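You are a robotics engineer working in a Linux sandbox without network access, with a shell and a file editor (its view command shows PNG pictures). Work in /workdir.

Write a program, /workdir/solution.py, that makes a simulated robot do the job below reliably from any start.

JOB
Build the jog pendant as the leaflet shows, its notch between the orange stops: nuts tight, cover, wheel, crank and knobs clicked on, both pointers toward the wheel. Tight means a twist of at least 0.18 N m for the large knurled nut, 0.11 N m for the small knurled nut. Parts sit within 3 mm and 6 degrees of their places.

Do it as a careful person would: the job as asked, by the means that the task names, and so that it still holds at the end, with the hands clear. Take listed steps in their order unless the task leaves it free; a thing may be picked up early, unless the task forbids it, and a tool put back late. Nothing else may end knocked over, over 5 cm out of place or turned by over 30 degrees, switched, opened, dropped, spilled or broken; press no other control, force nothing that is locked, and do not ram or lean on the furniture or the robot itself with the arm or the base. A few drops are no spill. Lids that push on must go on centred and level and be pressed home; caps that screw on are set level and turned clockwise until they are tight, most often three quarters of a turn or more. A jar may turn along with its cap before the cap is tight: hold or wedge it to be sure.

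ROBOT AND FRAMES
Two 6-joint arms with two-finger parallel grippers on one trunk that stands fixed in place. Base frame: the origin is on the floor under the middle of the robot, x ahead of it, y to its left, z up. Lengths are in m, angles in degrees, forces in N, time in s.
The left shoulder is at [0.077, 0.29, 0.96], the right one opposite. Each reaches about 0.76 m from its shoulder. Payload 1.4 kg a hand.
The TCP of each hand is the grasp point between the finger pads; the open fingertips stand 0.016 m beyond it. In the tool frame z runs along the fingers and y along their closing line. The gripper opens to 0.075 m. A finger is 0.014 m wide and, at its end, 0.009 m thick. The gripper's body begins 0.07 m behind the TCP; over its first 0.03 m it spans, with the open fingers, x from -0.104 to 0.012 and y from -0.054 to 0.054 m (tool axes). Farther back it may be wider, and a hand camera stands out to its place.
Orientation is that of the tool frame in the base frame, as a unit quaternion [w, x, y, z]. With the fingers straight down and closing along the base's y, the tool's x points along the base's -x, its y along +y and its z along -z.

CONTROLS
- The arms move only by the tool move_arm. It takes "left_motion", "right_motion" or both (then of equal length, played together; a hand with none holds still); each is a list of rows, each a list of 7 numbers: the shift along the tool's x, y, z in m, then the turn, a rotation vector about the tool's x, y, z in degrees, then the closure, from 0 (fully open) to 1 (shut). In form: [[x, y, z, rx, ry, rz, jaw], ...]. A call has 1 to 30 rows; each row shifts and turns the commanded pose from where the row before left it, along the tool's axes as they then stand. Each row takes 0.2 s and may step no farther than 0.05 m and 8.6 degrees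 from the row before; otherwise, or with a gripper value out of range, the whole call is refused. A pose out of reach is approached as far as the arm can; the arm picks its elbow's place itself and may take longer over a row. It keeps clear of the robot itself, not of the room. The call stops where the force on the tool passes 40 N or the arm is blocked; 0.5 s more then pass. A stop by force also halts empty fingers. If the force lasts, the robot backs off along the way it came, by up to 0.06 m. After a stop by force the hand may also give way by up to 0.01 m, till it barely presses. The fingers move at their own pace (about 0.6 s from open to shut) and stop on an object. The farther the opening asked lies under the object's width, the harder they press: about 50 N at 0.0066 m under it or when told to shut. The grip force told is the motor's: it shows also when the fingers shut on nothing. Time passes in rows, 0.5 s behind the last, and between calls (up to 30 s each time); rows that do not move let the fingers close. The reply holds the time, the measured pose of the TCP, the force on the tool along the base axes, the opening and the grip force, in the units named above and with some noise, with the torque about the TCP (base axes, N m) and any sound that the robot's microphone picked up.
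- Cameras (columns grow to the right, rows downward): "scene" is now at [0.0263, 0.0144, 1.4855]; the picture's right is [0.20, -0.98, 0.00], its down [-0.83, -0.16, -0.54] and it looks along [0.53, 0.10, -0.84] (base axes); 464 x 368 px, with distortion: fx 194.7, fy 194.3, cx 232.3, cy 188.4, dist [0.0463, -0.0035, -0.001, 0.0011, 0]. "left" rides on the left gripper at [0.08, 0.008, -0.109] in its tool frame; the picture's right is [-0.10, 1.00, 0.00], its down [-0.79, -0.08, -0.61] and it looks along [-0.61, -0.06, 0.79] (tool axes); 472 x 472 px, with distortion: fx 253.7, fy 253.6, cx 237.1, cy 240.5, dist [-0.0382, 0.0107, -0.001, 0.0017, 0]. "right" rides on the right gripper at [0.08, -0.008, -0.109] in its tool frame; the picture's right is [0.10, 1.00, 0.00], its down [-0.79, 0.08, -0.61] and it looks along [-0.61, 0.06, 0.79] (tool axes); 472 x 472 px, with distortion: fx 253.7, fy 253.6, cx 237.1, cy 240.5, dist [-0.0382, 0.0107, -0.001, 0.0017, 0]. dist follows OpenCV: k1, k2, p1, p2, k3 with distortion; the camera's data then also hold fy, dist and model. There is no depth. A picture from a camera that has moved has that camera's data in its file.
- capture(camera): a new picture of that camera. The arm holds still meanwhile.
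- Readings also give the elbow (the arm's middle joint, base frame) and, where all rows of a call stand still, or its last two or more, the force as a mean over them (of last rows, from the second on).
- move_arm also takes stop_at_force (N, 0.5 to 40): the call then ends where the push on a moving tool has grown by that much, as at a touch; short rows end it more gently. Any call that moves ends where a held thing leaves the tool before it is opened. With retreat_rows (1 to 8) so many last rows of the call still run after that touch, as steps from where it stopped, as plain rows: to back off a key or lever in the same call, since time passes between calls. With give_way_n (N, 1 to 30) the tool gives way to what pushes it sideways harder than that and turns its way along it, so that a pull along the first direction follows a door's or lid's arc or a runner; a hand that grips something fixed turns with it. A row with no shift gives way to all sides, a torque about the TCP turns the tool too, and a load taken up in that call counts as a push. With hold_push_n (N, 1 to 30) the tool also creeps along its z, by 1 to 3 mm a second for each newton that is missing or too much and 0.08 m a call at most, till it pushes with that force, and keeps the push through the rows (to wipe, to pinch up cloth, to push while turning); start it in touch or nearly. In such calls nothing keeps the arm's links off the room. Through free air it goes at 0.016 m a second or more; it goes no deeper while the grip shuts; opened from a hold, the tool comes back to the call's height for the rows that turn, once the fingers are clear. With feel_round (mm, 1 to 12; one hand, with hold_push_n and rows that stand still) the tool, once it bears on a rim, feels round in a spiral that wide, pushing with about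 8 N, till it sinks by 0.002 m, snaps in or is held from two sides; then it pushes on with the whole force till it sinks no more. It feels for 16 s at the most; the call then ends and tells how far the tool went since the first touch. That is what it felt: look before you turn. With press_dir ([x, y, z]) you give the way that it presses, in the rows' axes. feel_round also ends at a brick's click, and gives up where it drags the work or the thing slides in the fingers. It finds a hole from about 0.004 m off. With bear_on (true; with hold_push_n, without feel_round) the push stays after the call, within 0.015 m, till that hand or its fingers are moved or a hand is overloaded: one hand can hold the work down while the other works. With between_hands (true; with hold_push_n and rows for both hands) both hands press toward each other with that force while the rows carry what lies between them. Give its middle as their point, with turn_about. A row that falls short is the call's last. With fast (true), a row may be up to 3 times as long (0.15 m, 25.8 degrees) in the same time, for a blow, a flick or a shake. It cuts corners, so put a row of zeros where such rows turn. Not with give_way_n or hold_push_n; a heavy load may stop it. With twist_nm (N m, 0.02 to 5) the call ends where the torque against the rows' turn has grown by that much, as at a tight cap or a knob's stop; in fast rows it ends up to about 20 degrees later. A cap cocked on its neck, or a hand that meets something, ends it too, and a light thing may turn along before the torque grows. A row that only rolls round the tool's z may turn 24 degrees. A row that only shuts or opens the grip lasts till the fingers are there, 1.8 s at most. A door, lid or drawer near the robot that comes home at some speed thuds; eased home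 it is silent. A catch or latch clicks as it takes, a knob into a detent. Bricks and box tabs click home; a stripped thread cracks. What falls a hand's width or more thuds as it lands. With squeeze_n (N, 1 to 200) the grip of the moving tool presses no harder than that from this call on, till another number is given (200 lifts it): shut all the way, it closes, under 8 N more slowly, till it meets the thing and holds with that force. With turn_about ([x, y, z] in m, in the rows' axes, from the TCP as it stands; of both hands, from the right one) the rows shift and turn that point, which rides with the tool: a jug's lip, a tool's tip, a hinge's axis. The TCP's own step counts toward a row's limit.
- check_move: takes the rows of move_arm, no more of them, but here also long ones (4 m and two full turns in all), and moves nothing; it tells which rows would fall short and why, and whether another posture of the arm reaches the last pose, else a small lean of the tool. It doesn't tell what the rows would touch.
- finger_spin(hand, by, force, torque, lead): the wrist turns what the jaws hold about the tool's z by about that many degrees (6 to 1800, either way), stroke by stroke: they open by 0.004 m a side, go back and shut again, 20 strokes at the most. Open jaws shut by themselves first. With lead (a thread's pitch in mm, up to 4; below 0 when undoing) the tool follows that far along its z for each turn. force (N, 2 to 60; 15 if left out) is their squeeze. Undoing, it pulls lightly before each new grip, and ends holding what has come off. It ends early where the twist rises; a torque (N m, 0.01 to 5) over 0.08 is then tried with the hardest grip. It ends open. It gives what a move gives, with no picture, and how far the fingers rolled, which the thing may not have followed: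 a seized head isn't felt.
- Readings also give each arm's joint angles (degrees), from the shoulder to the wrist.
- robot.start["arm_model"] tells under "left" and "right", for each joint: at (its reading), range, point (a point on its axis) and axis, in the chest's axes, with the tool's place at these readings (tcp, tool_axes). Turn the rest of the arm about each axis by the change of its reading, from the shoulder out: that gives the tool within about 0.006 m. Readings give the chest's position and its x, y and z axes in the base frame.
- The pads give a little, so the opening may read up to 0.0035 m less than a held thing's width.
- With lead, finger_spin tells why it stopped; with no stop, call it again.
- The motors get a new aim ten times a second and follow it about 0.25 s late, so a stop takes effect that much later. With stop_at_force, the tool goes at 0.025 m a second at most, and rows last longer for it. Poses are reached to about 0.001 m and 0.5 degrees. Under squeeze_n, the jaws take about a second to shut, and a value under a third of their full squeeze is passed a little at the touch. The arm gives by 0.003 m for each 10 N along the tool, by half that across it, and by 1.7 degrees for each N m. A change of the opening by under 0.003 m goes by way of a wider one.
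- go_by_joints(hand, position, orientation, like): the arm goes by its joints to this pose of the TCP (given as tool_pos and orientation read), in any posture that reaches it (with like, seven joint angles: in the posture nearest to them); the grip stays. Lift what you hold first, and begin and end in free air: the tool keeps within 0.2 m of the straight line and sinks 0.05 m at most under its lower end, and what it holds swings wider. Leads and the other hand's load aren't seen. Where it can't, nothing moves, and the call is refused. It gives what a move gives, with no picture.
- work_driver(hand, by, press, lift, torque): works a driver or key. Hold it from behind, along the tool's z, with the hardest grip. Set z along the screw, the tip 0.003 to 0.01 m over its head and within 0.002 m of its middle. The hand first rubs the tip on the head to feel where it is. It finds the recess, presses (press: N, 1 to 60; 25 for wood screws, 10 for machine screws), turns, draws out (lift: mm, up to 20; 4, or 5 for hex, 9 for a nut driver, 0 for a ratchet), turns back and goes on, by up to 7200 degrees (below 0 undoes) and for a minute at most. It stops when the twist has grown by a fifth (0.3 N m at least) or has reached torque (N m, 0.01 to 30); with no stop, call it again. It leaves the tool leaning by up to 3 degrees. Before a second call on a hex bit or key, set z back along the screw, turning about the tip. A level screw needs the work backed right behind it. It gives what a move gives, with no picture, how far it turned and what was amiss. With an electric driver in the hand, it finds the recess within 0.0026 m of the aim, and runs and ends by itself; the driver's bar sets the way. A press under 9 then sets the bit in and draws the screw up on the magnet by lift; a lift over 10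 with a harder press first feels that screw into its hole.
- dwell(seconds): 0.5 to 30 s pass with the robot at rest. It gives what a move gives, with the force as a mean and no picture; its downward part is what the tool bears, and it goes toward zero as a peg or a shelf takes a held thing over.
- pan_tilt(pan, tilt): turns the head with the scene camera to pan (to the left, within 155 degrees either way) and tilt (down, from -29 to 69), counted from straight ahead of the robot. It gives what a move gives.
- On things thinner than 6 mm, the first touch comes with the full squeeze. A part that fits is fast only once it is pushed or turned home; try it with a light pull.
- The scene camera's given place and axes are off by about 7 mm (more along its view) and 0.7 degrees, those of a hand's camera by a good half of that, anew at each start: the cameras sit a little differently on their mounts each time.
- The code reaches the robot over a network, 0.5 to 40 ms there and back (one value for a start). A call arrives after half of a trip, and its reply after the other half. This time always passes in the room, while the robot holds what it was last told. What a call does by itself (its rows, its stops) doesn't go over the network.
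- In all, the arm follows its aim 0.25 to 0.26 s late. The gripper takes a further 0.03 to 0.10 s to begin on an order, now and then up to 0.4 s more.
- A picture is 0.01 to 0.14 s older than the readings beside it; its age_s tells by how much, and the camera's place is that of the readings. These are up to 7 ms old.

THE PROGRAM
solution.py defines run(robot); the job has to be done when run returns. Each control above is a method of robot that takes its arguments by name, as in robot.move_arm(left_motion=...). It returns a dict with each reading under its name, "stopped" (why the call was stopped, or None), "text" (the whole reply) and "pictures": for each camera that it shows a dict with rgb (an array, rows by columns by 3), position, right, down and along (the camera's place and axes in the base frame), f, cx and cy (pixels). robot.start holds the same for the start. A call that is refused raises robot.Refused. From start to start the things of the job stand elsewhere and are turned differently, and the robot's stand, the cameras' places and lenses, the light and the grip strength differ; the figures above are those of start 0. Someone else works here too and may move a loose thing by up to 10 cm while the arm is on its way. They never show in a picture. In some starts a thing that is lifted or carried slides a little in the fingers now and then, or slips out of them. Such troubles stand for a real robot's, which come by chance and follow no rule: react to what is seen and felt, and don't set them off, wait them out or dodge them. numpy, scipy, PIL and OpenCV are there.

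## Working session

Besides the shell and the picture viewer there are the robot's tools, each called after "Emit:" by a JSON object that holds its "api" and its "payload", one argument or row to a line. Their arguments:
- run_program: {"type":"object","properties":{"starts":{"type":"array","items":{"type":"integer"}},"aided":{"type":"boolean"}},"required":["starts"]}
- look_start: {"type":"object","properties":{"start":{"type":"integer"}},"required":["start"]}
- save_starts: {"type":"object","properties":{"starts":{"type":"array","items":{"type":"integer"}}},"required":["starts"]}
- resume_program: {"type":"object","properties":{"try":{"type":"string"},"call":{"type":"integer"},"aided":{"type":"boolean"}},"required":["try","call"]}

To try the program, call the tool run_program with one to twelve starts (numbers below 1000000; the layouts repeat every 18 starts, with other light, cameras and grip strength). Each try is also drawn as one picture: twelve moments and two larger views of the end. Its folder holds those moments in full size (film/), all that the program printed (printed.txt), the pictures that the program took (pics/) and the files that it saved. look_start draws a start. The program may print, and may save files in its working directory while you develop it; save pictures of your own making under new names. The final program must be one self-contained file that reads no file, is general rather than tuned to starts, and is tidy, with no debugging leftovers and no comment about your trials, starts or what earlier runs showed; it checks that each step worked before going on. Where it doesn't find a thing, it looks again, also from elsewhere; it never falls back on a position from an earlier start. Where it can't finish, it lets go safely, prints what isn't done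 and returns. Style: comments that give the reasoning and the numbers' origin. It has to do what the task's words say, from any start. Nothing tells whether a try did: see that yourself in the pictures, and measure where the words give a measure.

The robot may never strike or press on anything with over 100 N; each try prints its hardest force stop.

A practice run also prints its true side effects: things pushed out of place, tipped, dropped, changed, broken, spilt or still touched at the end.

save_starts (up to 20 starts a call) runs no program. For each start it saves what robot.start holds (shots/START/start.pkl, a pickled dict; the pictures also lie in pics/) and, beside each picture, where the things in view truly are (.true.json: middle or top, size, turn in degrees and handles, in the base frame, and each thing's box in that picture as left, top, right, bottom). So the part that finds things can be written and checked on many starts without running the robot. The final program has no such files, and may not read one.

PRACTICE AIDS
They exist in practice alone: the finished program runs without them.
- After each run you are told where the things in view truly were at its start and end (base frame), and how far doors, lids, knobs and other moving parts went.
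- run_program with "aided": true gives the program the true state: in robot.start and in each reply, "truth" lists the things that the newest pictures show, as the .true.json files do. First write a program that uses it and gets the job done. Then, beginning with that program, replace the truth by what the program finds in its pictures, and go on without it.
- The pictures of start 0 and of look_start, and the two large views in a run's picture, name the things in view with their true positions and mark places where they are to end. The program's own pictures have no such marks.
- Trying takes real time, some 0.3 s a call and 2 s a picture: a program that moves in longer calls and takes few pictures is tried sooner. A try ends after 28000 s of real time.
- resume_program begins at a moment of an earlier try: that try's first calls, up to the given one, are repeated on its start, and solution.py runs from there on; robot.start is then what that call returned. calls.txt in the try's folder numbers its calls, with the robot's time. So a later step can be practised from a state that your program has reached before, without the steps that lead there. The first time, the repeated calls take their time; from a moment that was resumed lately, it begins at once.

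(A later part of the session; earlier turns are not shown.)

```bash
cd /workdir; cat src/f_bench.py; cat src/z_dev.py
```

```text
# ---------------------------------------------------------------------------
# The bench: what lies where, and moving over it.
# ---------------------------------------------------------------------------

EXTENT = (-220, -500), (350, 500)       # the part of the bench, round the cradle, that the arms can reach


class Bench:
    def __init__(self, robot):
        self.link = Link(robot)
        self.arms = [Arm(self.link, side) for side in ("left", "right")]
        self.cradle = Thing(CRADLE, pose())
        self.cradle.fixed = True
        self.things = [self.cradle]
        self.room = None        # a map of the distance from what is known to be free of walls and the leaflet
        self.mat = None         # the points of a grid at which the mat showed
        self.edges = None       # its lowest and highest x and y
        self.last_goal = None   # the arm that moved last, and where to
        self.shunned = []       # such pairs that led to trouble, each with a cost

    def bodies(self, *but):
        return [thing.body for thing in self.things if thing not in but]

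    def loose(self, kind):
        return [thing for thing in self.things if thing.kind is kind and not thing.fixed]

    def missing(self):
        return [kind for kind in LOOSE_KINDS
                for _ in range(kind.count - sum(thing.kind is kind for thing in self.things))]

    # --- Looking

    def look(self, arm):
        """A picture, with its camera's pose tied to the cradle where enough of that shows."""
        arm.drift = pose()
        view, tool, covariance = arm.view(), arm.tool(), arm.uncertainty()
        if arm.held:
            arm.held.T = tool @ arm.hold
        fixed = [thing for thing in self.things if thing.fixed]
        bodies, doubt = self.bodies(*fixed), np.sqrt(np.trace(covariance[:3, :3]))
        if len(view.edges([thing.body for thing in fixed], bodies)[0]) > 50:
            fit = locate([view], CRADLE.shape, [pose()], np.linalg.inv(covariance), 2 * doubt + 2, bodies, mean=pose(),
                         search=10 if len(arm.sightings) < 6 else 5, riders=[thing.body for thing in fixed[1:]])
            if fit.quality > 0.44:
                view.anchored = True
                if not arm.held and all(np.abs(q - arm.joints()).max() > 8 for q, _, _ in arm.sightings):
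                    arm.learn(inv(tool) @ fit.T, fit.information)
                view.cam = inv(fit.T) @ view.cam
                arm.drift = inv(fit.T) @ tool @ inv(arm.tool())
            dbg("look", arm.side, fit=fit, off=gap(view.cam @ inv(arm.mount), tool), quiet=True)
        dbg("look ", view=view, quiet=True)
        if arm.held:
            arm.held.T = arm.tool() @ arm.hold
        return view

    def vantage(self, arm, target, distance, turn=0.0, above=18.0, slant=0.0):
        """A pose from which the camera sees the target that many degrees above the fingers, or None.

        The hand leans by slant. As far as reach and room demand it, it leans otherwise, turns less, or keeps off
        the side of the bench.
        """
        sight = rot(Y * above) @ unit(Z * TIP - arm.mount[:3, 3])
        options = itertools.product((0, 10, 20, 30, 40), (1, 0.5, 0), (0, 30, 60, 90))
        for lean, share, aside in sorted(options, key=lambda option: abs(option[0] - slant) / 12 - 2 * option[1] + option[2] / 25):
            R = hand_pose(Z, arm.bearing(target) + share * turn, lean)[:3, :3]
            tool = pose(target - Y * aside * np.sign(target[1]) - R @ (distance * sight + arm.mount[:3, 3]), R)
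            if self.overshoot(tool, arm.opening()) < 0 and self.misgivings(arm, tool) < 5 and \
                    self.clearance(self.hand(arm, tool)) > 15 and arm.solve(tool, bend=42) is not None:
                return tool
        return None

    def look_at(self, arm, target, distance, turns, **manner):
        views, last = [], None
        for turn in turns:
            tool = self.vantage(arm, target, distance, turn, **manner)
            if tool is not None and (last is None or np.linalg.norm(gap(tool, last)) > 10):
                self.travel(arm, tool)
                views.append(self.look(arm))
                last = tool
        return views

    def find_cradle(self):
        """Make the cradle the origin. The hands start a good 0.2 m over the bench, and the head looks at it."""
        head = told_camera(self.link.state["pictures"]["scene"])
        for arm in self.arms:
            start = arm.tool()
            aim = apply(head, Z * (start[2, 3] - 220 - head[2, 3]) / head[2, 2])
            for x, y in ((-150, 0), (-270, 0), (-200, 130), (-200, -130), (-50, 0)):
                lookouts = [hand_pose((aim[0] + x - 2 * lean, aim[1] + y, start[2, 3]), 0, lean) for lean in (0, 15, 30)]
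                for lookout in [T for T in lookouts if arm.solve(T) is not None][:1]:
                    self.clear_way(arm)
                    arm.move(lookout)
                    fit = find_cradle(arm.view())
                    dbg("cradle", fit.quality, fit.T[:3, 3], tilt_of(fit.T))
                    if fit.quality > 0.4:
                        seen = inv(arm.tool()) @ fit.T
                        for each in self.arms:
                            each.base = inv(pose(fit.T[:3, 3], yaw=yaw_of(fit.T)))
                        arm.learn(seen, fit.information)
                        return
        raise Trouble("the cradle was not found")

    def calibrate(self, arm):
        """Learn the arm's errors from views of the cradle, and return these."""
        views, outward = [], 1 if arm.side == "left" else -1
        for x, distance, turn in ((0, 330, 0), (-20, 270, 0), (20, 260, -45), (0, 250, 45), (-30, 230, 90), (50, 230, 0)):
            tool = self.vantage(arm, X * x, distance, outward * turn)
            if tool is None:
                continue
            self.travel(arm, tool)
            if not views:
                arm.measure_mount()
            if not arm.sightings:
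                fit = find_cradle(arm.view())
                if fit.quality < 0.4:
                    continue
                arm.learn(inv(arm.tool()) @ fit.T, fit.information)
            views.append(self.look(arm))
        if len(arm.sightings) < 3:
            raise Trouble(f"the {arm.side} hand's camera did not get a good sight of the cradle")
        return views

    def note_mat(self, views):
        """Where the mat shows, the bench is free of walls and the leaflet; so is the floor between it and the robot."""
        plan = Plan(views, *EXTENT)
        region, (x, y) = plan.mat_region(), np.moveaxis(plan.grid, -1, 0)
        self.mat = plan.grid[::6, ::6][region[::6, ::6]]
        self.edges = plan.grid[region].min(axis=0), plan.grid[region].max(axis=0)
        free = np.maximum.accumulate(region[::-1])[::-1]
        free |= (x < x[region].min()) & (y < self.arms[0].shoulder[1] + 90)
        self.room = cv2.distanceTransform(np.uint8(~free), cv2.DIST_L2, 5) * Plan.CELL

    def outside(self, points):
        """How far the points lie outside the free room, seen from above."""
        cells = np.clip((points[..., :2] - EXTENT[0]) / Plan.CELL, 0, np.array(self.room.shape) - 1).astype(int)
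        return self.room[cells[..., 0], cells[..., 1]]

    def survey(self, shift=(0, 0), turn=0.0, floors=(0,)):
        """Look over the whole mat, each arm over its own side, and take stock."""
        views = []
        for arm, side in zip(self.arms, (1, -1)):
            if len(arm.sightings) < 3:
                views += self.calibrate(arm)
                self.note_mat(views)
            for x, y in ((150, 60), (-30, 90), (-30, 210), (150, 190), (140, 310), (-30, 320)):
                views += self.look_at(arm, vec(x + shift[0], side * y + shift[1], 0), 260, [turn - side * 15])
                if y > 150:
                    self.note_mat(views)
        self.take_stock(views, *EXTENT, floors)

    def take_stock(self, views, low, high, floors=(0,)):
        """Forget the things that the views show to be gone, and add the missing ones that they show."""
        for thing in [thing for thing in self.things if not thing.fixed and not any(a.held is thing for a in self.arms)]:
            bodies = self.bodies(thing)
            good = best_views(views, thing.kind, thing.T, bodies, 2, least=0.6)
            if good and not locate(good, thing.kind.shape, [thing.T], PROPPED, 6, bodies).plausible:
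                dbg("gone", thing.kind.name, thing.middle)
                self.things.remove(thing)
        if self.missing() and views:
            plan = Plan(views, low, high)
            # Things may overhang the mat's edge, but those on the leaflet beyond it are only drawings.
            plan.region = (self.outside(plan.grid) < 25) & (plan.grid[..., 0] > self.edges[0][0] - 30)
            found = identify(plan, self.missing(), self.things, floors)
            self.things += found
            dbg("found", *[f"{t.kind.name[-5:]} {t.quality:.2f}" for t in found], "| missing", *[k.name for k in self.missing()])

    # --- Keeping clear

    def hand(self, arm, tool):
        """Points on the gripper and on what it holds, were the tool there."""
        points = hand_points(arm.opening())
        if arm.held:
            points = np.vstack([points, apply(arm.hold, arm.held.kind.skin)])
        return apply(tool, points)

    def clearance(self, points, *but):
        """How far the points stay from the things, up to 30 mm."""
        least, low = 30.0, points[points[:, 2] < 130]
        for thing in self.things:
            if thing not in but and not any(arm.held is thing for arm in self.arms):
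                local = (low - thing.T[:3, 3]) @ thing.T[:3, :3]
                local = local[((local > thing.kind.shape.low - least) & (local < thing.kind.shape.high + least)).all(axis=1)]
                if len(local):
                    least = min(least, thing.kind.shape.distance(local).min())
        return least

    def overshoot(self, tool, opening):
        """How far the hand and wrist would stand out of the room they are allowed."""
        if self.room is None:
            return -1.0
        points = apply(tool, np.vstack([BULK, finger_points(round(opening))]))
        # The leaflet leans back; but the tray of the machine to the right, which is 140 mm higher than
        # the bench, begins within 30 mm of the mat.
        allowed = np.minimum(15 + 0.25 * points[:, 2], 60)
        right = points[:, 1] < self.edges[0][1]
        allowed[right] = np.where(points[right, 2] < 165, 20, np.where(points[right, 0] < 50, 200, 20))
        # The wall is 65 mm left of the mat, and the wrist's motors stand out by 85 mm toward it.
        wall = max(points[:, 1].max(), apply(tool, WRIST)[1] + 80) - (self.edges[1][1] + 45)
        return max((self.outside(points) - allowed).max(), wall)

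    def misgivings(self, arm, tool):
        """The cost of working where, and as, this arm has met trouble before."""
        return sum(cost for other, T, cost in self.shunned if other is arm and
                   np.linalg.norm(gap(T, tool)[:2]) < 20 + cost and np.linalg.norm(gap(T, tool)[3:]) < 8 + cost / 2)

    def clear_way(self, arm):
        """Park the other arm, high up before its shoulder."""
        for other in self.arms:
            if other is not arm:
                self.park(other)

    def park(self, arm):
        other_side = 0 if arm.side == "left" else -40
        rest = arm.base @ hand_pose(arm.pivots[0] + arm.errors[6:] + (170, other_side, 30))
        if np.linalg.norm(arm.tool()[:3, 3] - rest[:3, 3]) > 40:
            if arm.sightings:
                self.travel(arm, rest, alone=False)
            else:
                arm.move(rest)

    def open_to(self, arm, opening):
        """Give the empty fingers this opening, after rising as far as they need to move freely."""
        swept = np.vstack([finger_points(round(span)) for span in np.linspace(arm.opening(), opening, 8)])
        rise = next((up for up in range(0, 80, 10) if self.clearance(apply(shifted(arm.tool(), Z * up), swept)) > 6), 80)
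        if rise:
            arm.move(arm.within_reach(shifted(arm.tool(), Z * rise))[0])
        arm.jaws(opening, squeeze_n=200)

    def raised(self, arm, tool, level, inward):
        """The pose lifted till hand and load are at that level and drawn off the bench's sides, with its joint angles."""
        sideways = np.clip(tool[1, 3], inward - 360, 360 - inward) - tool[1, 3] if inward else 0
        up, bend = max(0.0, level - self.hand(arm, tool)[:, 2].min()), min(44, arm.within_reach(tool)[1][2] - 1)
        return arm.within_reach(shifted(tool, vec(0, sideways, up)), bend=bend)

    def travel(self, arm, goal, alone=True):
        """Up, over and down to the goal, no higher than needed: what slips out then falls least."""
        if alone:
            self.clear_way(arm)
        start, options, self.last_goal = arm.tool(), [], (arm, goal)
        limit = max(0, *[self.overshoot(T, arm.opening()) for T in (start, goal)]) + 5
        for level, inward in itertools.product((20, 35, 50, 70, 90, 120, 175), (0, 110)):
            try:
                ends, q = zip(*[self.raised(arm, T, level, inward) for T in (start, goal)])
                above = [self.raised(arm, T, level, 0)[0] for T in (start, goal)]
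            except Trouble:
                continue
            way = [pose(ends[0][:3, 3] + t * (ends[1] - ends[0])[:3, 3], arm.model(q[0] + t * (q[1] - q[0]))[0][:3, :3])
                   for t in np.linspace(0, 1, int(np.linalg.norm(gap(*ends)) / 12) + 2)]
            way += [nudged(a, gap(b, a) * t) for a, b in zip(above, ends) for t in (0, 0.25, 0.5, 0.75) if inward]
            fault = max(max(12 - self.clearance(self.hand(arm, T)), self.overshoot(T, arm.opening()) - limit) for T in way)
            options.append((fault, [above[0], *ends, above[1], goal]))
            if fault < 0:
                break
        if not options:
            raise Trouble(f"the {arm.side} arm finds no way to {np.round(goal[:3, 3])}")
        stops = min(options, key=lambda option: option[0])[1]
        for last, T in zip([start] + stops, stops):
            if np.linalg.norm(gap(T, last)) > 1:
                arm.move(T, pace=28.0 if arm.held else 40.0)


# ======================= DEV ONLY =======================
import pickle as _pickle, time as _time, traceback as _tb
class _Rec:
    def __init__(s,robot):
        s._r=robot; s.start=robot.start; s.Refused=robot.Refused; s.log=[('start',{},s._strip(robot.start))]; s.n=0; s.npic=0; s.truth={}
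    def _strip(s,r):
        r=dict(r)
        if 'pictures' in r: r['pictures']={c:{k:v for k,v in p.items() if k!='rgb'} for c,p in r['pictures'].items()}
        return r
    def __getattr__(s,name):
        def f(**k):
            if s.t>CAP: raise RuntimeError('time cap')
            r=getattr(s._r,name)(**k); s.log.append((name,k,s._strip(r))); s.n+=1
            if name=='capture': s.npic+=1; r['pictures'][k['camera']]['index']=s.npic
            if 'time_s' in r: s.t=r['time_s']
            extra=[l for l in r.get('text','').split('\n') if not l.startswith(('time_s','left_','right_','chest','head','left joints','right joints','stops so far')) and l.strip()]
            if extra and name!='capture': dbg('  >>',name,*extra,quiet=True)
            return r
        return f
    t=0
REC=None; MARKS=[]; LINES=[]; VIEWS={}
_view_init=View.__init__
def _vi(s,picture,cam,gripper):
    _view_init(s,picture,cam,gripper); s.index=picture.get('index')
View.__init__=_vi
def _fmt(a):
    if isinstance(a,(float,np.floating)): return '%.2f'%a
    if isinstance(a,np.ndarray): return '['+' '.join('%.1f'%x for x in a.ravel())+']'
    return str(a)
def dbg(*a,quiet=False,view=None,show=(),fit=None,**k):
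    line=' '.join(_fmt(x) for x in a)+''.join(f' {n}={_fmt(x)}' for n,x in k.items())
    if fit is not None: line+=' q=%.2f n=%d'%(fit.quality,fit.count)
    if view is not None:
        line+=f' #{view.index}'
        VIEWS[view.index]=dict(cam=view.cam,gripper=[T for _,T in view.gripper],things=[(t.kind.name,t.T.copy()) for t in BENCH[0].things] if BENCH else [])
    if REC is not None: line='%4d %4.0fs '%(REC.n+N0,REC.t)+line
    LINES.append(line)
    if not quiet and LOUD: print(line)
CAP=3500; BENCH=[]; N0=0; LOUD=False
def _kind(name): return [k for k in LOOSE_KINDS+[CRADLE] if k.name==name][0]
def _state(b):
    ix=lambda t:None if t is None else b.things.index(t)
    return dict(n=REC.n+N0,things=[{**t.__dict__,'kind':t.kind.name} for t in b.things],
        arms=[{**{k:v for k,v in a.__dict__.items() if k!='link'},'held':ix(a.held)} for a in b.arms],
        bench={k:v for k,v in b.__dict__.items() if k not in('link','arms','things','cradle','seated','last_goal','shunned')},seated={k:ix(t) for k,t in getattr(b,'seated',{}).items()},clicks=b.link.snaps-b.link.pops,state={k:v for k,v in b.link.state.items() if k not in('pictures','truth')})
CHECK={}
def checkpoint(b,name):
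    CHECK[name]=_pickle.loads(_pickle.dumps(_state(b))); dbg('CHECKPOINT',name)
def restore(cls,robot,st):
    global N0
    N0=st['n']; b=cls.__new__(cls); b.link=Link(robot); b.link.state={**st['state'],**b.link.state}; b.__dict__.update(st['bench']); b.things=[]; b.last_goal=None; b.shunned=[]; b.link.snaps=st.get('clicks',0); b.__dict__.setdefault('turned',{}); b.__dict__.setdefault('tight',set())
    for d in st['things']:
        t=Thing(_kind(d['kind']),d['T']); t.__dict__.update({**d,'kind':t.kind}); b.things.append(t)
    b.cradle=b.things[0]; b.arms=[]; b.seated={k:b.things[i] for k,i in st['seated'].items()}
    for d in st['arms']:
        a=Arm.__new__(Arm); a.__dict__.update(d); a.link=b.link; a.held=None if d['held'] is None else b.things[d['held']]; b.arms.append(a)
    BENCH[:]=[b]; return b
def dev_run(robot,main):
    global REC
    REC=_Rec(robot); np.set_printoptions(precision=2,suppress=True,linewidth=200); t0=_time.time(); c0=_time.process_time()
    try: main(REC)
    except Exception: LINES.append(_tb.format_exc()); print(_tb.format_exc().strip().split("\n")[-1][:200])
    _pickle.dump(dict(n0=N0,log=REC.log,marks=MARKS,views=VIEWS,check=CHECK),open('rec.pkl','wb')); open('log.txt','w').write('\n'.join(LINES)+'\n')
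    print('real %.0f cpu %.0f'%(_time.time()-t0,_time.process_time()-c0))
def tr(b,*names):
    o=[]; T=b.link.state.get('truth',[]); c=[t for t in T if 'cradle' in t['name']]
    if c: tr.c=np.array(c[0]['centre'])*(1000,1000,0)+(0,0,740)
    for t in T:
        if any(n in t['name'] for n in names) and t['centre'][2]>.765 and hasattr(tr,'c'): o+=[t['name'][-5:],(np.array(t['centre'])*1000-tr.c).round(),wrap(t['yaw']+90),t['tilt']]
    return ' '.join(_fmt(x) for x in o).replace('.00','').replace('.0 ',' ').replace('.0]',']')
def EXPERIMENT(job,seat,arm,grip,trim):
    if seat.kind is not LARGE_NUT or not DO_EXPERIMENT: return
    conds=[('none',vec(0,0,0)),('down',vec(0,0,-16)),('+y',vec(0,7,0)),('-y',vec(0,-7,0))]
    k=int(abs(job.link.state['chest position'][0]*1e4+job.arms[0].errors[0]*100))%3
    order=[[0,1,2,3],[1,2,0,3],[2,3,1,0]][k]
    nut=job.seated[seat.name]; there=True
    for name,bias in [conds[i] for i in order]:
        if not there:
            job.open_to(arm,40); job.travel(arm,shifted(grip(25),Z*25))
            job.descend(arm,lambda: job.look(arm) and gap(grip(25),arm.tool()),25,15); arm.creep(-Z*15); trim=np.zeros(3)
        else:
            arm.follow([shifted(grip(25),trim)],10)
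        for _ in range(3):
            job.look(arm); miss=gap(grip(25),arm.tool())[:3]; trim=np.clip(trim+0.5*miss,-4,4)
            arm.follow([shifted(grip(25),trim)],2.5)
            if np.linalg.norm(miss)<1.5: break
        arm.jaws(0,squeeze_n=45)
        if bias.any(): arm.follow([shifted(grip(25),trim+bias)],2.5)
        job.look(arm); dbg('EXP',name,'start',miss,arm.twist(),vec(*arm.read("contact_force")),arm.opening(),tr(job,'large','cover'))
        pops=job.link.pops
        for i in range(1,21):
            arm.trace([shifted(grip(25-3*i+d),trim+bias) for d in (2,1,0)]+[shifted(grip(25-3*i),trim+bias)]*0)
            tw=arm.twist(); f=vec(*arm.read("contact_force")); tq=vec(*arm.read("wrist_torque"))
            job.link.call("capture",camera=arm.side)
            dbg('EXP',name,3*i,'tw %.3f %.3f'%(tw,arm.twist()),f,tq*10,'j6 %.1f %.1f'%(arm.joints()[5],arm.command[5]),'POP'*(job.link.pops>pops),tr(job,'large','cover'))
            if job.link.pops>pops or tw>0.43: break
        for b in (2,4,6,9):
            arm.trace([shifted(grip(25-3*i+b),trim+bias)]); dbg('EXP back',b,'tw %.3f'%arm.twist(),'j6 %.1f %.1f'%(arm.joints()[5],arm.command[5]))
        arm.follow([shifted(grip(25-3*i+9),trim)],2.5)
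        arm.jaws(40,squeeze_n=200); there=True
        if job.sprung():
            job.mend(); there=False
    if not there:
        job.tight.add(seat.name); raise Trouble("experiment over")
DO_EXPERIMENT=True
```

```bash
cd /workdir; cat src/e_arm.py
```

```text
# ---------------------------------------------------------------------------
# The arms.
# ---------------------------------------------------------------------------

DOWN = np.diag([-1.0, 1.0, -1.0])     # fingers straight down, closing along the base's y
FULL_OPENING = 75.0
TIP = 17.3      # the fingertips touch 1.3 mm beyond the 16 mm of their outline


class Trouble(Exception):
    """A step cannot be done the way it was tried."""


class Bump(Trouble):
    """The arm met something in what was taken for free air."""


def hand_pose(p, yaw=0.0, lean=0.0):
    """A tool pose with the fingers down, turned by yaw, their tips leaning away from the camera."""
    return pose(p, rot(Z * yaw) @ rot(-Y * lean) @ DOWN)


def finger_shape(side):
    """One finger (inner face at y = 0) in the tool's frame, with the edges of its outline."""
    def mirrored(*points):
        return [(x, side * y, z) for x, y, z in points]
    s = Shape()
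    inner = mirrored((5.4, 0.1, 16), (-5.4, 0.1, 16), (-16.95, 0, 3), (-42.3, 1.7, -25))
    outer = mirrored((5.4, 0.1, 16), (5.4, 2.85, 16), (5.7, 7.55, -11.3), (5.85, 21.5, -45))
    for chain in (inner, outer):
        for a, b in zip(chain, chain[1:]):
            s.line(a, b)
    s.solid(inner[:3] + outer[1:3] + mirrored((-5.4, 2.85, 16), (5.7, 0, -11.3), (-30, 0.5, -11.3), (-30, 7.5, -11.3)))
    s.solid(mirrored(*[(x, y, z) for z, back, thick in ((-11.3, -30, 7.55), (-70, -83, 32))
                       for x in (5.9, back) for y in (0.5, thick)]))
    return s


FINGERS = {side: finger_shape(side) for side in (-1, 1)}
PALM = Shape()
PALM.box(-104, 13, -75, 75, -140, -58, edges=False)


def fingers_at(opening):
    return [(FINGERS[side], pose(Y * side * opening / 2)) for side in FINGERS]


@functools.lru_cache(maxsize=None)
def finger_points(opening):
    """Points on the fingers, close together near the tips."""
    points = []
    # To the touch a finger is bulkier than it looks: a stack of blocks, each given by its end, back and thickness.
    for end, back, thick in ((TIP, -7, 9), (5, -34, 11), (-11, -62, 20), (-40, -90, 30)):
        xs, ys = (np.linspace(a, b, int((b - a) / (5.5 - end / 7) + 1.5)) for a, b in ((back, 7), (0, thick)))
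        for (x, y), side in itertools.product(itertools.product(xs, ys), (-1, 1)):
            rim = x in xs[[0, -1]] and y in ys[[0, -1]]
            points += [(x, side * (opening / 2 + y), end - up) for up in ((0, 4, 8) if rim else (0,))]
    return np.array(points)


WRIST = vec(-45, 0, -166)     # where the last two joints' axes meet, by the arm's model
BODY = np.vstack([grid(np.linspace(-104, 12, 11), np.linspace(-54, 54, 10), [-70]),
                  grid((-104, -60), (-65, 0, 65), (-100, -130))])
# What has to stay off the walls besides the fingers: the gripper's body, the camera and the wrist.
BULK = np.vstack([BODY, grid((35, 60, 80, 100), (-35, 0, 35), (-100, -135)),
                  [WRIST + (x, y, z) for x, y in ((60, 0), (-60, 0), (0, 60), (0, -60)) for z in (0, -75)]])
# What may meet things on the bench besides the fingers. The camera's housing is not told, so it is taken large.
UNDERSIDE = np.vstack([BODY, grid(np.linspace(20, 108, 9), np.linspace(-40, 40, 8), [-93]),
                       grid([108], np.linspace(-40, 40, 8), (-105, -117, -129, -141))])


def hand_points(opening):
    return np.vstack([UNDERSIDE, finger_points(round(opening))])


class Link:
    """The robot, with its newest readings."""

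    def __init__(self, robot):
        self.robot, self.state = robot, dict(robot.start)
        self.snaps = self.pops = 0      # how often a part was heard to click on, and to spring off

    def call(self, name, **arguments):
        try:
            reply = getattr(self.robot, name)(**arguments)
        except self.robot.Refused as refusal:
            raise Trouble(f"{name} was refused: {refusal}") from None
        self.state.update(reply)
        heard = str(reply.get("heard"))
        self.snaps, self.pops = self.snaps + heard.count("snap"), self.pops + heard.count("pop")
        return reply


def told_camera(picture):
    return pose(1000 * vec(*picture["position"]),
                Rotation.from_matrix(np.array([picture[k] for k in ("right", "down", "along")]).T).as_matrix())


class Arm:
    """One arm, commanded in true poses of the cradle's frame.

    The readings are off by several degrees, which is modelled as an offset for each joint and a shift
    of the arm's foot. Both are fitted to pictures that show the cradle.
    """

    JOINTS = [0, 1, 3, 4, 5, 6]       # the third of the seven readings is a dummy
    # The first joint and the foot also take up the error in the first guess of the cradle's pose.
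    ERROR_SPREAD = vec(5, 1, 1, 4, 4, 5, 40, 40, 30)
    PLAY = vec(0.15, 0.1, 0.12, 0.3, 0.3, 0.3, 0.5, 0.5, 0.5)     # what no such model explains

    def __init__(self, link, side):
        self.link, self.side = link, side
        model, chest = link.state["arm_model"][side], 1000 * vec(*link.state["chest position"])
        self.zero, self.range = (np.array(model[k], float)[self.JOINTS] for k in ("at", "range"))
        self.pivots = 1000 * np.array(model["point"])[self.JOINTS] + chest
        self.axes = unit(np.array(model["axis"], float)[self.JOINTS])
        self.home = pose(1000 * vec(*model["tcp"]) + chest,
                         Rotation.from_matrix(np.array(model["tool_axes"]).T).as_matrix())
        self.mount = inv(self.home) @ told_camera(link.state["pictures"][side])
        self.base = pose()            # the robot's frame in the cradle's
        self.drift = pose()           # what the newest picture adds to the model, good near where it was taken
        self.errors, self.doubt, self.sightings = np.zeros(9), np.diag(self.ERROR_SPREAD ** 2), []
        self.command = self.joints()  # the joint angles of the pose last asked for, from which rows count
        self.span = FULL_OPENING      # the opening last asked for
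        self.held, self.hold = None, None     # the thing in the fingers, and its pose in the tool's frame
        self.width = None             # the width it was gripped at; None once it has slipped out
        self.bend = 25.0              # the least bend of the elbow

    def read(self, name):
        return self.link.state[f"{self.side}_{name}"]

    def joints(self):
        return np.array(self.read("joint angles"), float)[self.JOINTS]

    def opening(self):
        return 1000 * self.read("opening")

    @property
    def shoulder(self):
        return apply(self.base, self.pivots[0] + self.errors[6:])

    def bearing(self, point):
        """The yaw of the line from the shoulder to the point."""
        return np.degrees(np.arctan2(*(point - self.shoulder)[1::-1]))

    def chain(self, q):
        """The tool's pose at these joint angles, with the joints' axes and pivots, in the robot's frame."""
        T, axes, pivots = np.eye(4), [], []
        for axis, pivot, angle in zip(self.axes, self.pivots, q - self.zero):
            axes.append(T[:3, :3] @ axis)
            pivots.append(T[:3, :3] @ pivot + T[:3, 3])
            R = rot(axis * angle)
            T = T @ pose(pivot - R @ pivot, R)
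        return T @ self.home, np.array(axes), np.array(pivots)

    def model(self, q):
        """The modelled tool pose, and how each error would move what rides with it at the cradle's origin."""
        T, axes, pivots = self.chain(q + self.errors[:6])
        foot = self.base @ pose(self.errors[6:])
        axes, pivots = axes @ foot[:3, :3].T, apply(foot, pivots)
        return foot @ T, np.block([[np.radians(cross(pivots, axes)).T, foot[:3, :3]], [axes.T, np.zeros((3, 3))]])

    def tool(self):
        return self.drift @ self.model(self.joints())[0]

    def solve(self, T, margin=3.0, leeway=0.0, bend=0.0):
        """The joint readings that put the tool truly at T (but for leeway in its roll), or None if out of reach."""
        low, high = self.range[:, 0] + margin, self.range[:, 1] - margin
        # A nearly straight elbow sags and answers badly; one bent by 150 degrees brings the hand against the body.
        low[2], high[2] = max(bend, self.bend + 2 * margin), 143 - margin
        goal, weights = inv(self.drift @ self.base @ pose(self.errors[6:])) @ T, vec(1, 1, 1, 5, 5, 5)
        out = goal[:3, 3] - 150 * goal[:3, 2] - self.pivots[0]
        q, last = vec(self.axes[0, 2] * np.degrees(np.arctan2(out[1], out[0])), 45, 70, 50, 90, 0), np.inf
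        for k in range(30):
            now, axes, pivots = self.chain(q + self.errors[:6])
            miss = gap(goal, now) * weights
            size = np.linalg.norm(miss)
            if size < 0.02:
                roll = wrap(q[5])
                q[5] = np.clip(roll, low[5], high[5])
                return q if abs(roll - q[5]) <= leeway else None
            if k > 8 and size > 0.9 * last:
                break
            J = np.vstack([np.radians(cross(axes, now[:3, 3] - pivots)).T, axes.T]) * weights[:, None]
            step, last = np.linalg.solve(J.T @ J + 0.01 * np.eye(6), J.T @ miss), size
            q = q + step * min(1.0, 45 / np.abs(step).max())
            q[:5] = np.clip(q[:5], low[:5], high[:5])
        return None

    def uncertainty(self):
        """The covariance of the pose in which the cradle will appear to the camera."""
        J = self.model(self.joints())[1]
        return J @ (self.doubt + np.diag((2 * self.PLAY) ** 2)) @ J.T

    def learn(self, cradle, information):
        """Refit the errors with one more sighting: the cradle's pose in the tool's frame."""
        self.sightings.append((self.joints(), cradle, np.linalg.inv(information / 4 + spread(*[50] * 6))))
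        for _ in range(3):
            H = np.diag(1 / self.ERROR_SPREAD ** 2)
            g = -H @ self.errors
            for q, seen, covariance in self.sightings:
                T, J = self.model(q)
                miss, W = gap(pose(), T @ seen), np.linalg.inv(covariance + J * self.PLAY ** 2 @ J.T)
                if len(self.sightings) > 4:
                    W /= 1 + miss @ W @ miss / 30
                H, g = H + J.T @ W @ J, g + J.T @ W @ miss
            self.errors = self.errors + np.linalg.solve(H, g)
        self.doubt = np.linalg.inv(H)

    def view(self):
        picture = self.link.call("capture", camera=self.side)["pictures"][self.side]
        parts = fingers_at(self.opening()) + [(PALM, pose())]
        return View(picture, self.tool() @ self.mount, [(shape, inv(self.mount) @ T) for shape, T in parts])

    def measure_mount(self):
        """Correct the camera's place on the gripper, which is told to only 4 mm, by the fingers' outlines."""
        information = spread(6, 6, 6, 0.25, 0.25, 0.25)
        for span in (FULL_OPENING, 45, 20):
            self.jaws(span)
            view, tool, fingers = self.view(), self.tool(), fingers_at(span)
            nearer = unit(view.eye - tool[:3, 3])
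            starts = best_matches([view], fingers, [shifted(tool, nearer * d) for d in range(-18, 19, 3)], 14,
                                  gripper=False, axes=view.cam)
            fit = max((fit_edges([view], fingers, T, information, reach=6, mean=tool, gripper=False) for T in starts[:4]),
                      key=lambda fit: fit.support)
            if fit.support > 0.5:
                self.mount, information = inv(fit.T) @ view.cam, information + fit.information / 4
            dbg("mount", self.side, self.mount[:3, 3], fit.support, quiet=True)
        self.jaws(FULL_OPENING)

    def row(self, step=None):
        step = pose() if step is None else step
        return [float(v) for v in (*step[:3, 3] / 1000, *rotvec(step[:3, :3]), 1 - self.span / FULL_OPENING)]

    def send(self, rows, **options):
        """Play the rows; returns why the arm stopped early, or None."""
        for k in range(0, len(rows), 30):
            reply = self.link.call("move_arm", **{f"{self.side}_motion": rows[k:k + 30]}, **options)
            if reply["stopped"]:
                self.command = self.joints()
                self.width = None if "left the tool" in reply["stopped"] else self.width
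                if "force" in reply["stopped"] and self.command[2] < 42:
                    # The straighter the arm, the more its joints' friction passes for a force on the tool.
                    self.bend = np.clip(self.command[2] + 3, self.bend, 38)
                return reply["stopped"]
            if "out of reach" in reply["text"]:
                self.settle()
                return "out of reach"
            if "leant on" in reply["text"] and not options:
                return "it leant on something"
        return None

    def settle(self):
        """Command the pose that is read, so that it is known again what the rows count from."""
        with contextlib.suppress(Trouble):      # if that is refused, the last command stands
            joints = self.joints()
            self.link.call("go_by_joints", hand=self.side, position=list(self.read("tool_pos")),
                           orientation=list(self.read("orientation")), like=list(self.read("joint angles")))
            self.command = joints

    def rows_between(self, start, target, pace):
        """Rows from one set of joint angles to another: straight, turning the way the joints allow, easing in and out."""
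        turns = [self.chain(start + t * (target - start))[0] for t in np.linspace(0, 1, 7)]
        a, b = turns[0][:3, 3], turns[-1][:3, 3]
        turn = 6 * max(np.linalg.norm(gap(u, v)[3:]) for u, v in zip(turns, turns[1:]))
        count = int(max(np.linalg.norm(b - a) / pace, turn / min(8.0, pace / 2.5)) - 0.2) + 1
        speeds = np.ones(count) if pace < 4 else np.r_[0.3, 0.7, np.ones(count - 1), 0.6, 0.3, 0.1]
        path = []
        for t in np.r_[0, np.cumsum(speeds) / speeds.sum()]:
            T, p = self.chain(start + t * (target - start))[0], a + t * (b - a)
            # The fingers stand 45 mm off the wrist's axis, so a turn on the spot can take the wrist out of reach.
            straight, by_joints = ((point - self.pivots[0]) * (1, 1, 0) for point in (p, T[:3, 3]))
            excess = max(0.0, np.linalg.norm(straight) - np.linalg.norm(by_joints)) * (turn > 10)
            path.append(pose(p - excess * unit(straight), T[:3, :3]))
        return [self.row(inv(u) @ v) for u, v in zip(path, path[1:])]

    def within_reach(self, goal, most=120, bend=0.0):
        """The pose, drawn toward the middle of the arm's reach as far as needed, with its joint angles."""
        inward = (self.shoulder - goal[:3, 3]) * (1, 1, 0)
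        inward = unit(inward) * np.sign(np.linalg.norm(inward) - 350)
        for pull in np.arange(0, np.sqrt(most), 0.7) ** 2:
            q = self.solve(shifted(goal, inward * pull), 0.5, 8, bend)
            if q is not None:
                return shifted(goal, inward * pull), q
        raise Trouble(f"the {self.side} arm cannot reach {np.round(goal[:3, 3])}")

    def aimed(self):
        """Where the tool would come to rest in free air under the present command."""
        return self.drift @ self.model(self.command)[0]

    def follow(self, poses, pace, **options):
        """Play rows through the true poses."""
        rows = []
        for goal in poses:
            target = self.within_reach(goal, 12)[1]
            rows += self.rows_between(self.command, target, pace)
            self.command = target
        stopped = self.send(rows, **options)
        if stopped:
            raise (Trouble if "left the tool" in stopped else Bump)(f"the {self.side} arm was stopped: {stopped}")

    def trace(self, poses, **options):
        """Rows through the true poses without easing; returns why the arm stopped early, or None."""
        rows = []
        for goal in poses:
            target = self.within_reach(goal, 12)[1]
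            a, b = self.chain(self.command)[0], self.chain(target)[0]
            step = gap(b, a)
            count = int(np.linalg.norm(step[3:]) / (25 if options.get("fast") else 8.55)) + 1
            path = [nudged(a, step * k / count) for k in range(count + 1)]
            rows += [self.row(inv(u) @ v) for u, v in zip(path, path[1:])]
            self.command = target
        return self.send(rows, **options)

    def move(self, goal, pace=35.0):
        """Move through free air. Friction leaves the arm a millimetre or two off; more than that is mended."""
        for _ in range(3):
            self.follow([goal], pace)
            off = np.linalg.norm(gap(self.tool(), self.aimed())[:3])
            self.command = self.command + (0.3 if off < 6 else 1.0) * (self.joints() - self.command)
            if off < 6:
                return

    def creep(self, *steps, about=None, pace=2.5):
        """Shift (and turn) the command slowly, step by step: only then does the arm keep to within a millimetre of it."""
        poses, about = [self.aimed()], pose() if about is None else about
        for step in steps:
            poses.append(nudged(poses[-1] @ about, np.r_[step, np.zeros(6 - len(step))]) @ inv(about))
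        self.follow(poses[1:], pace)

    def push(self):
        """The force with which the hand bears down, good to 1.5 N."""
        return self.read("contact_force")[2]

    def twist(self):
        """The torque with which the wrist turns clockwise; friction alone accounts for up to 0.1 N m."""
        return self.read("wrist_torque")[2]

    def grips(self):
        return self.span == 0 and self.width is not None and self.opening() > self.width / 2 - 1.5

    def jaws(self, span, **options):
        self.span = float(np.clip(span, 0, FULL_OPENING))
        return self.send([self.row()], **options)
```

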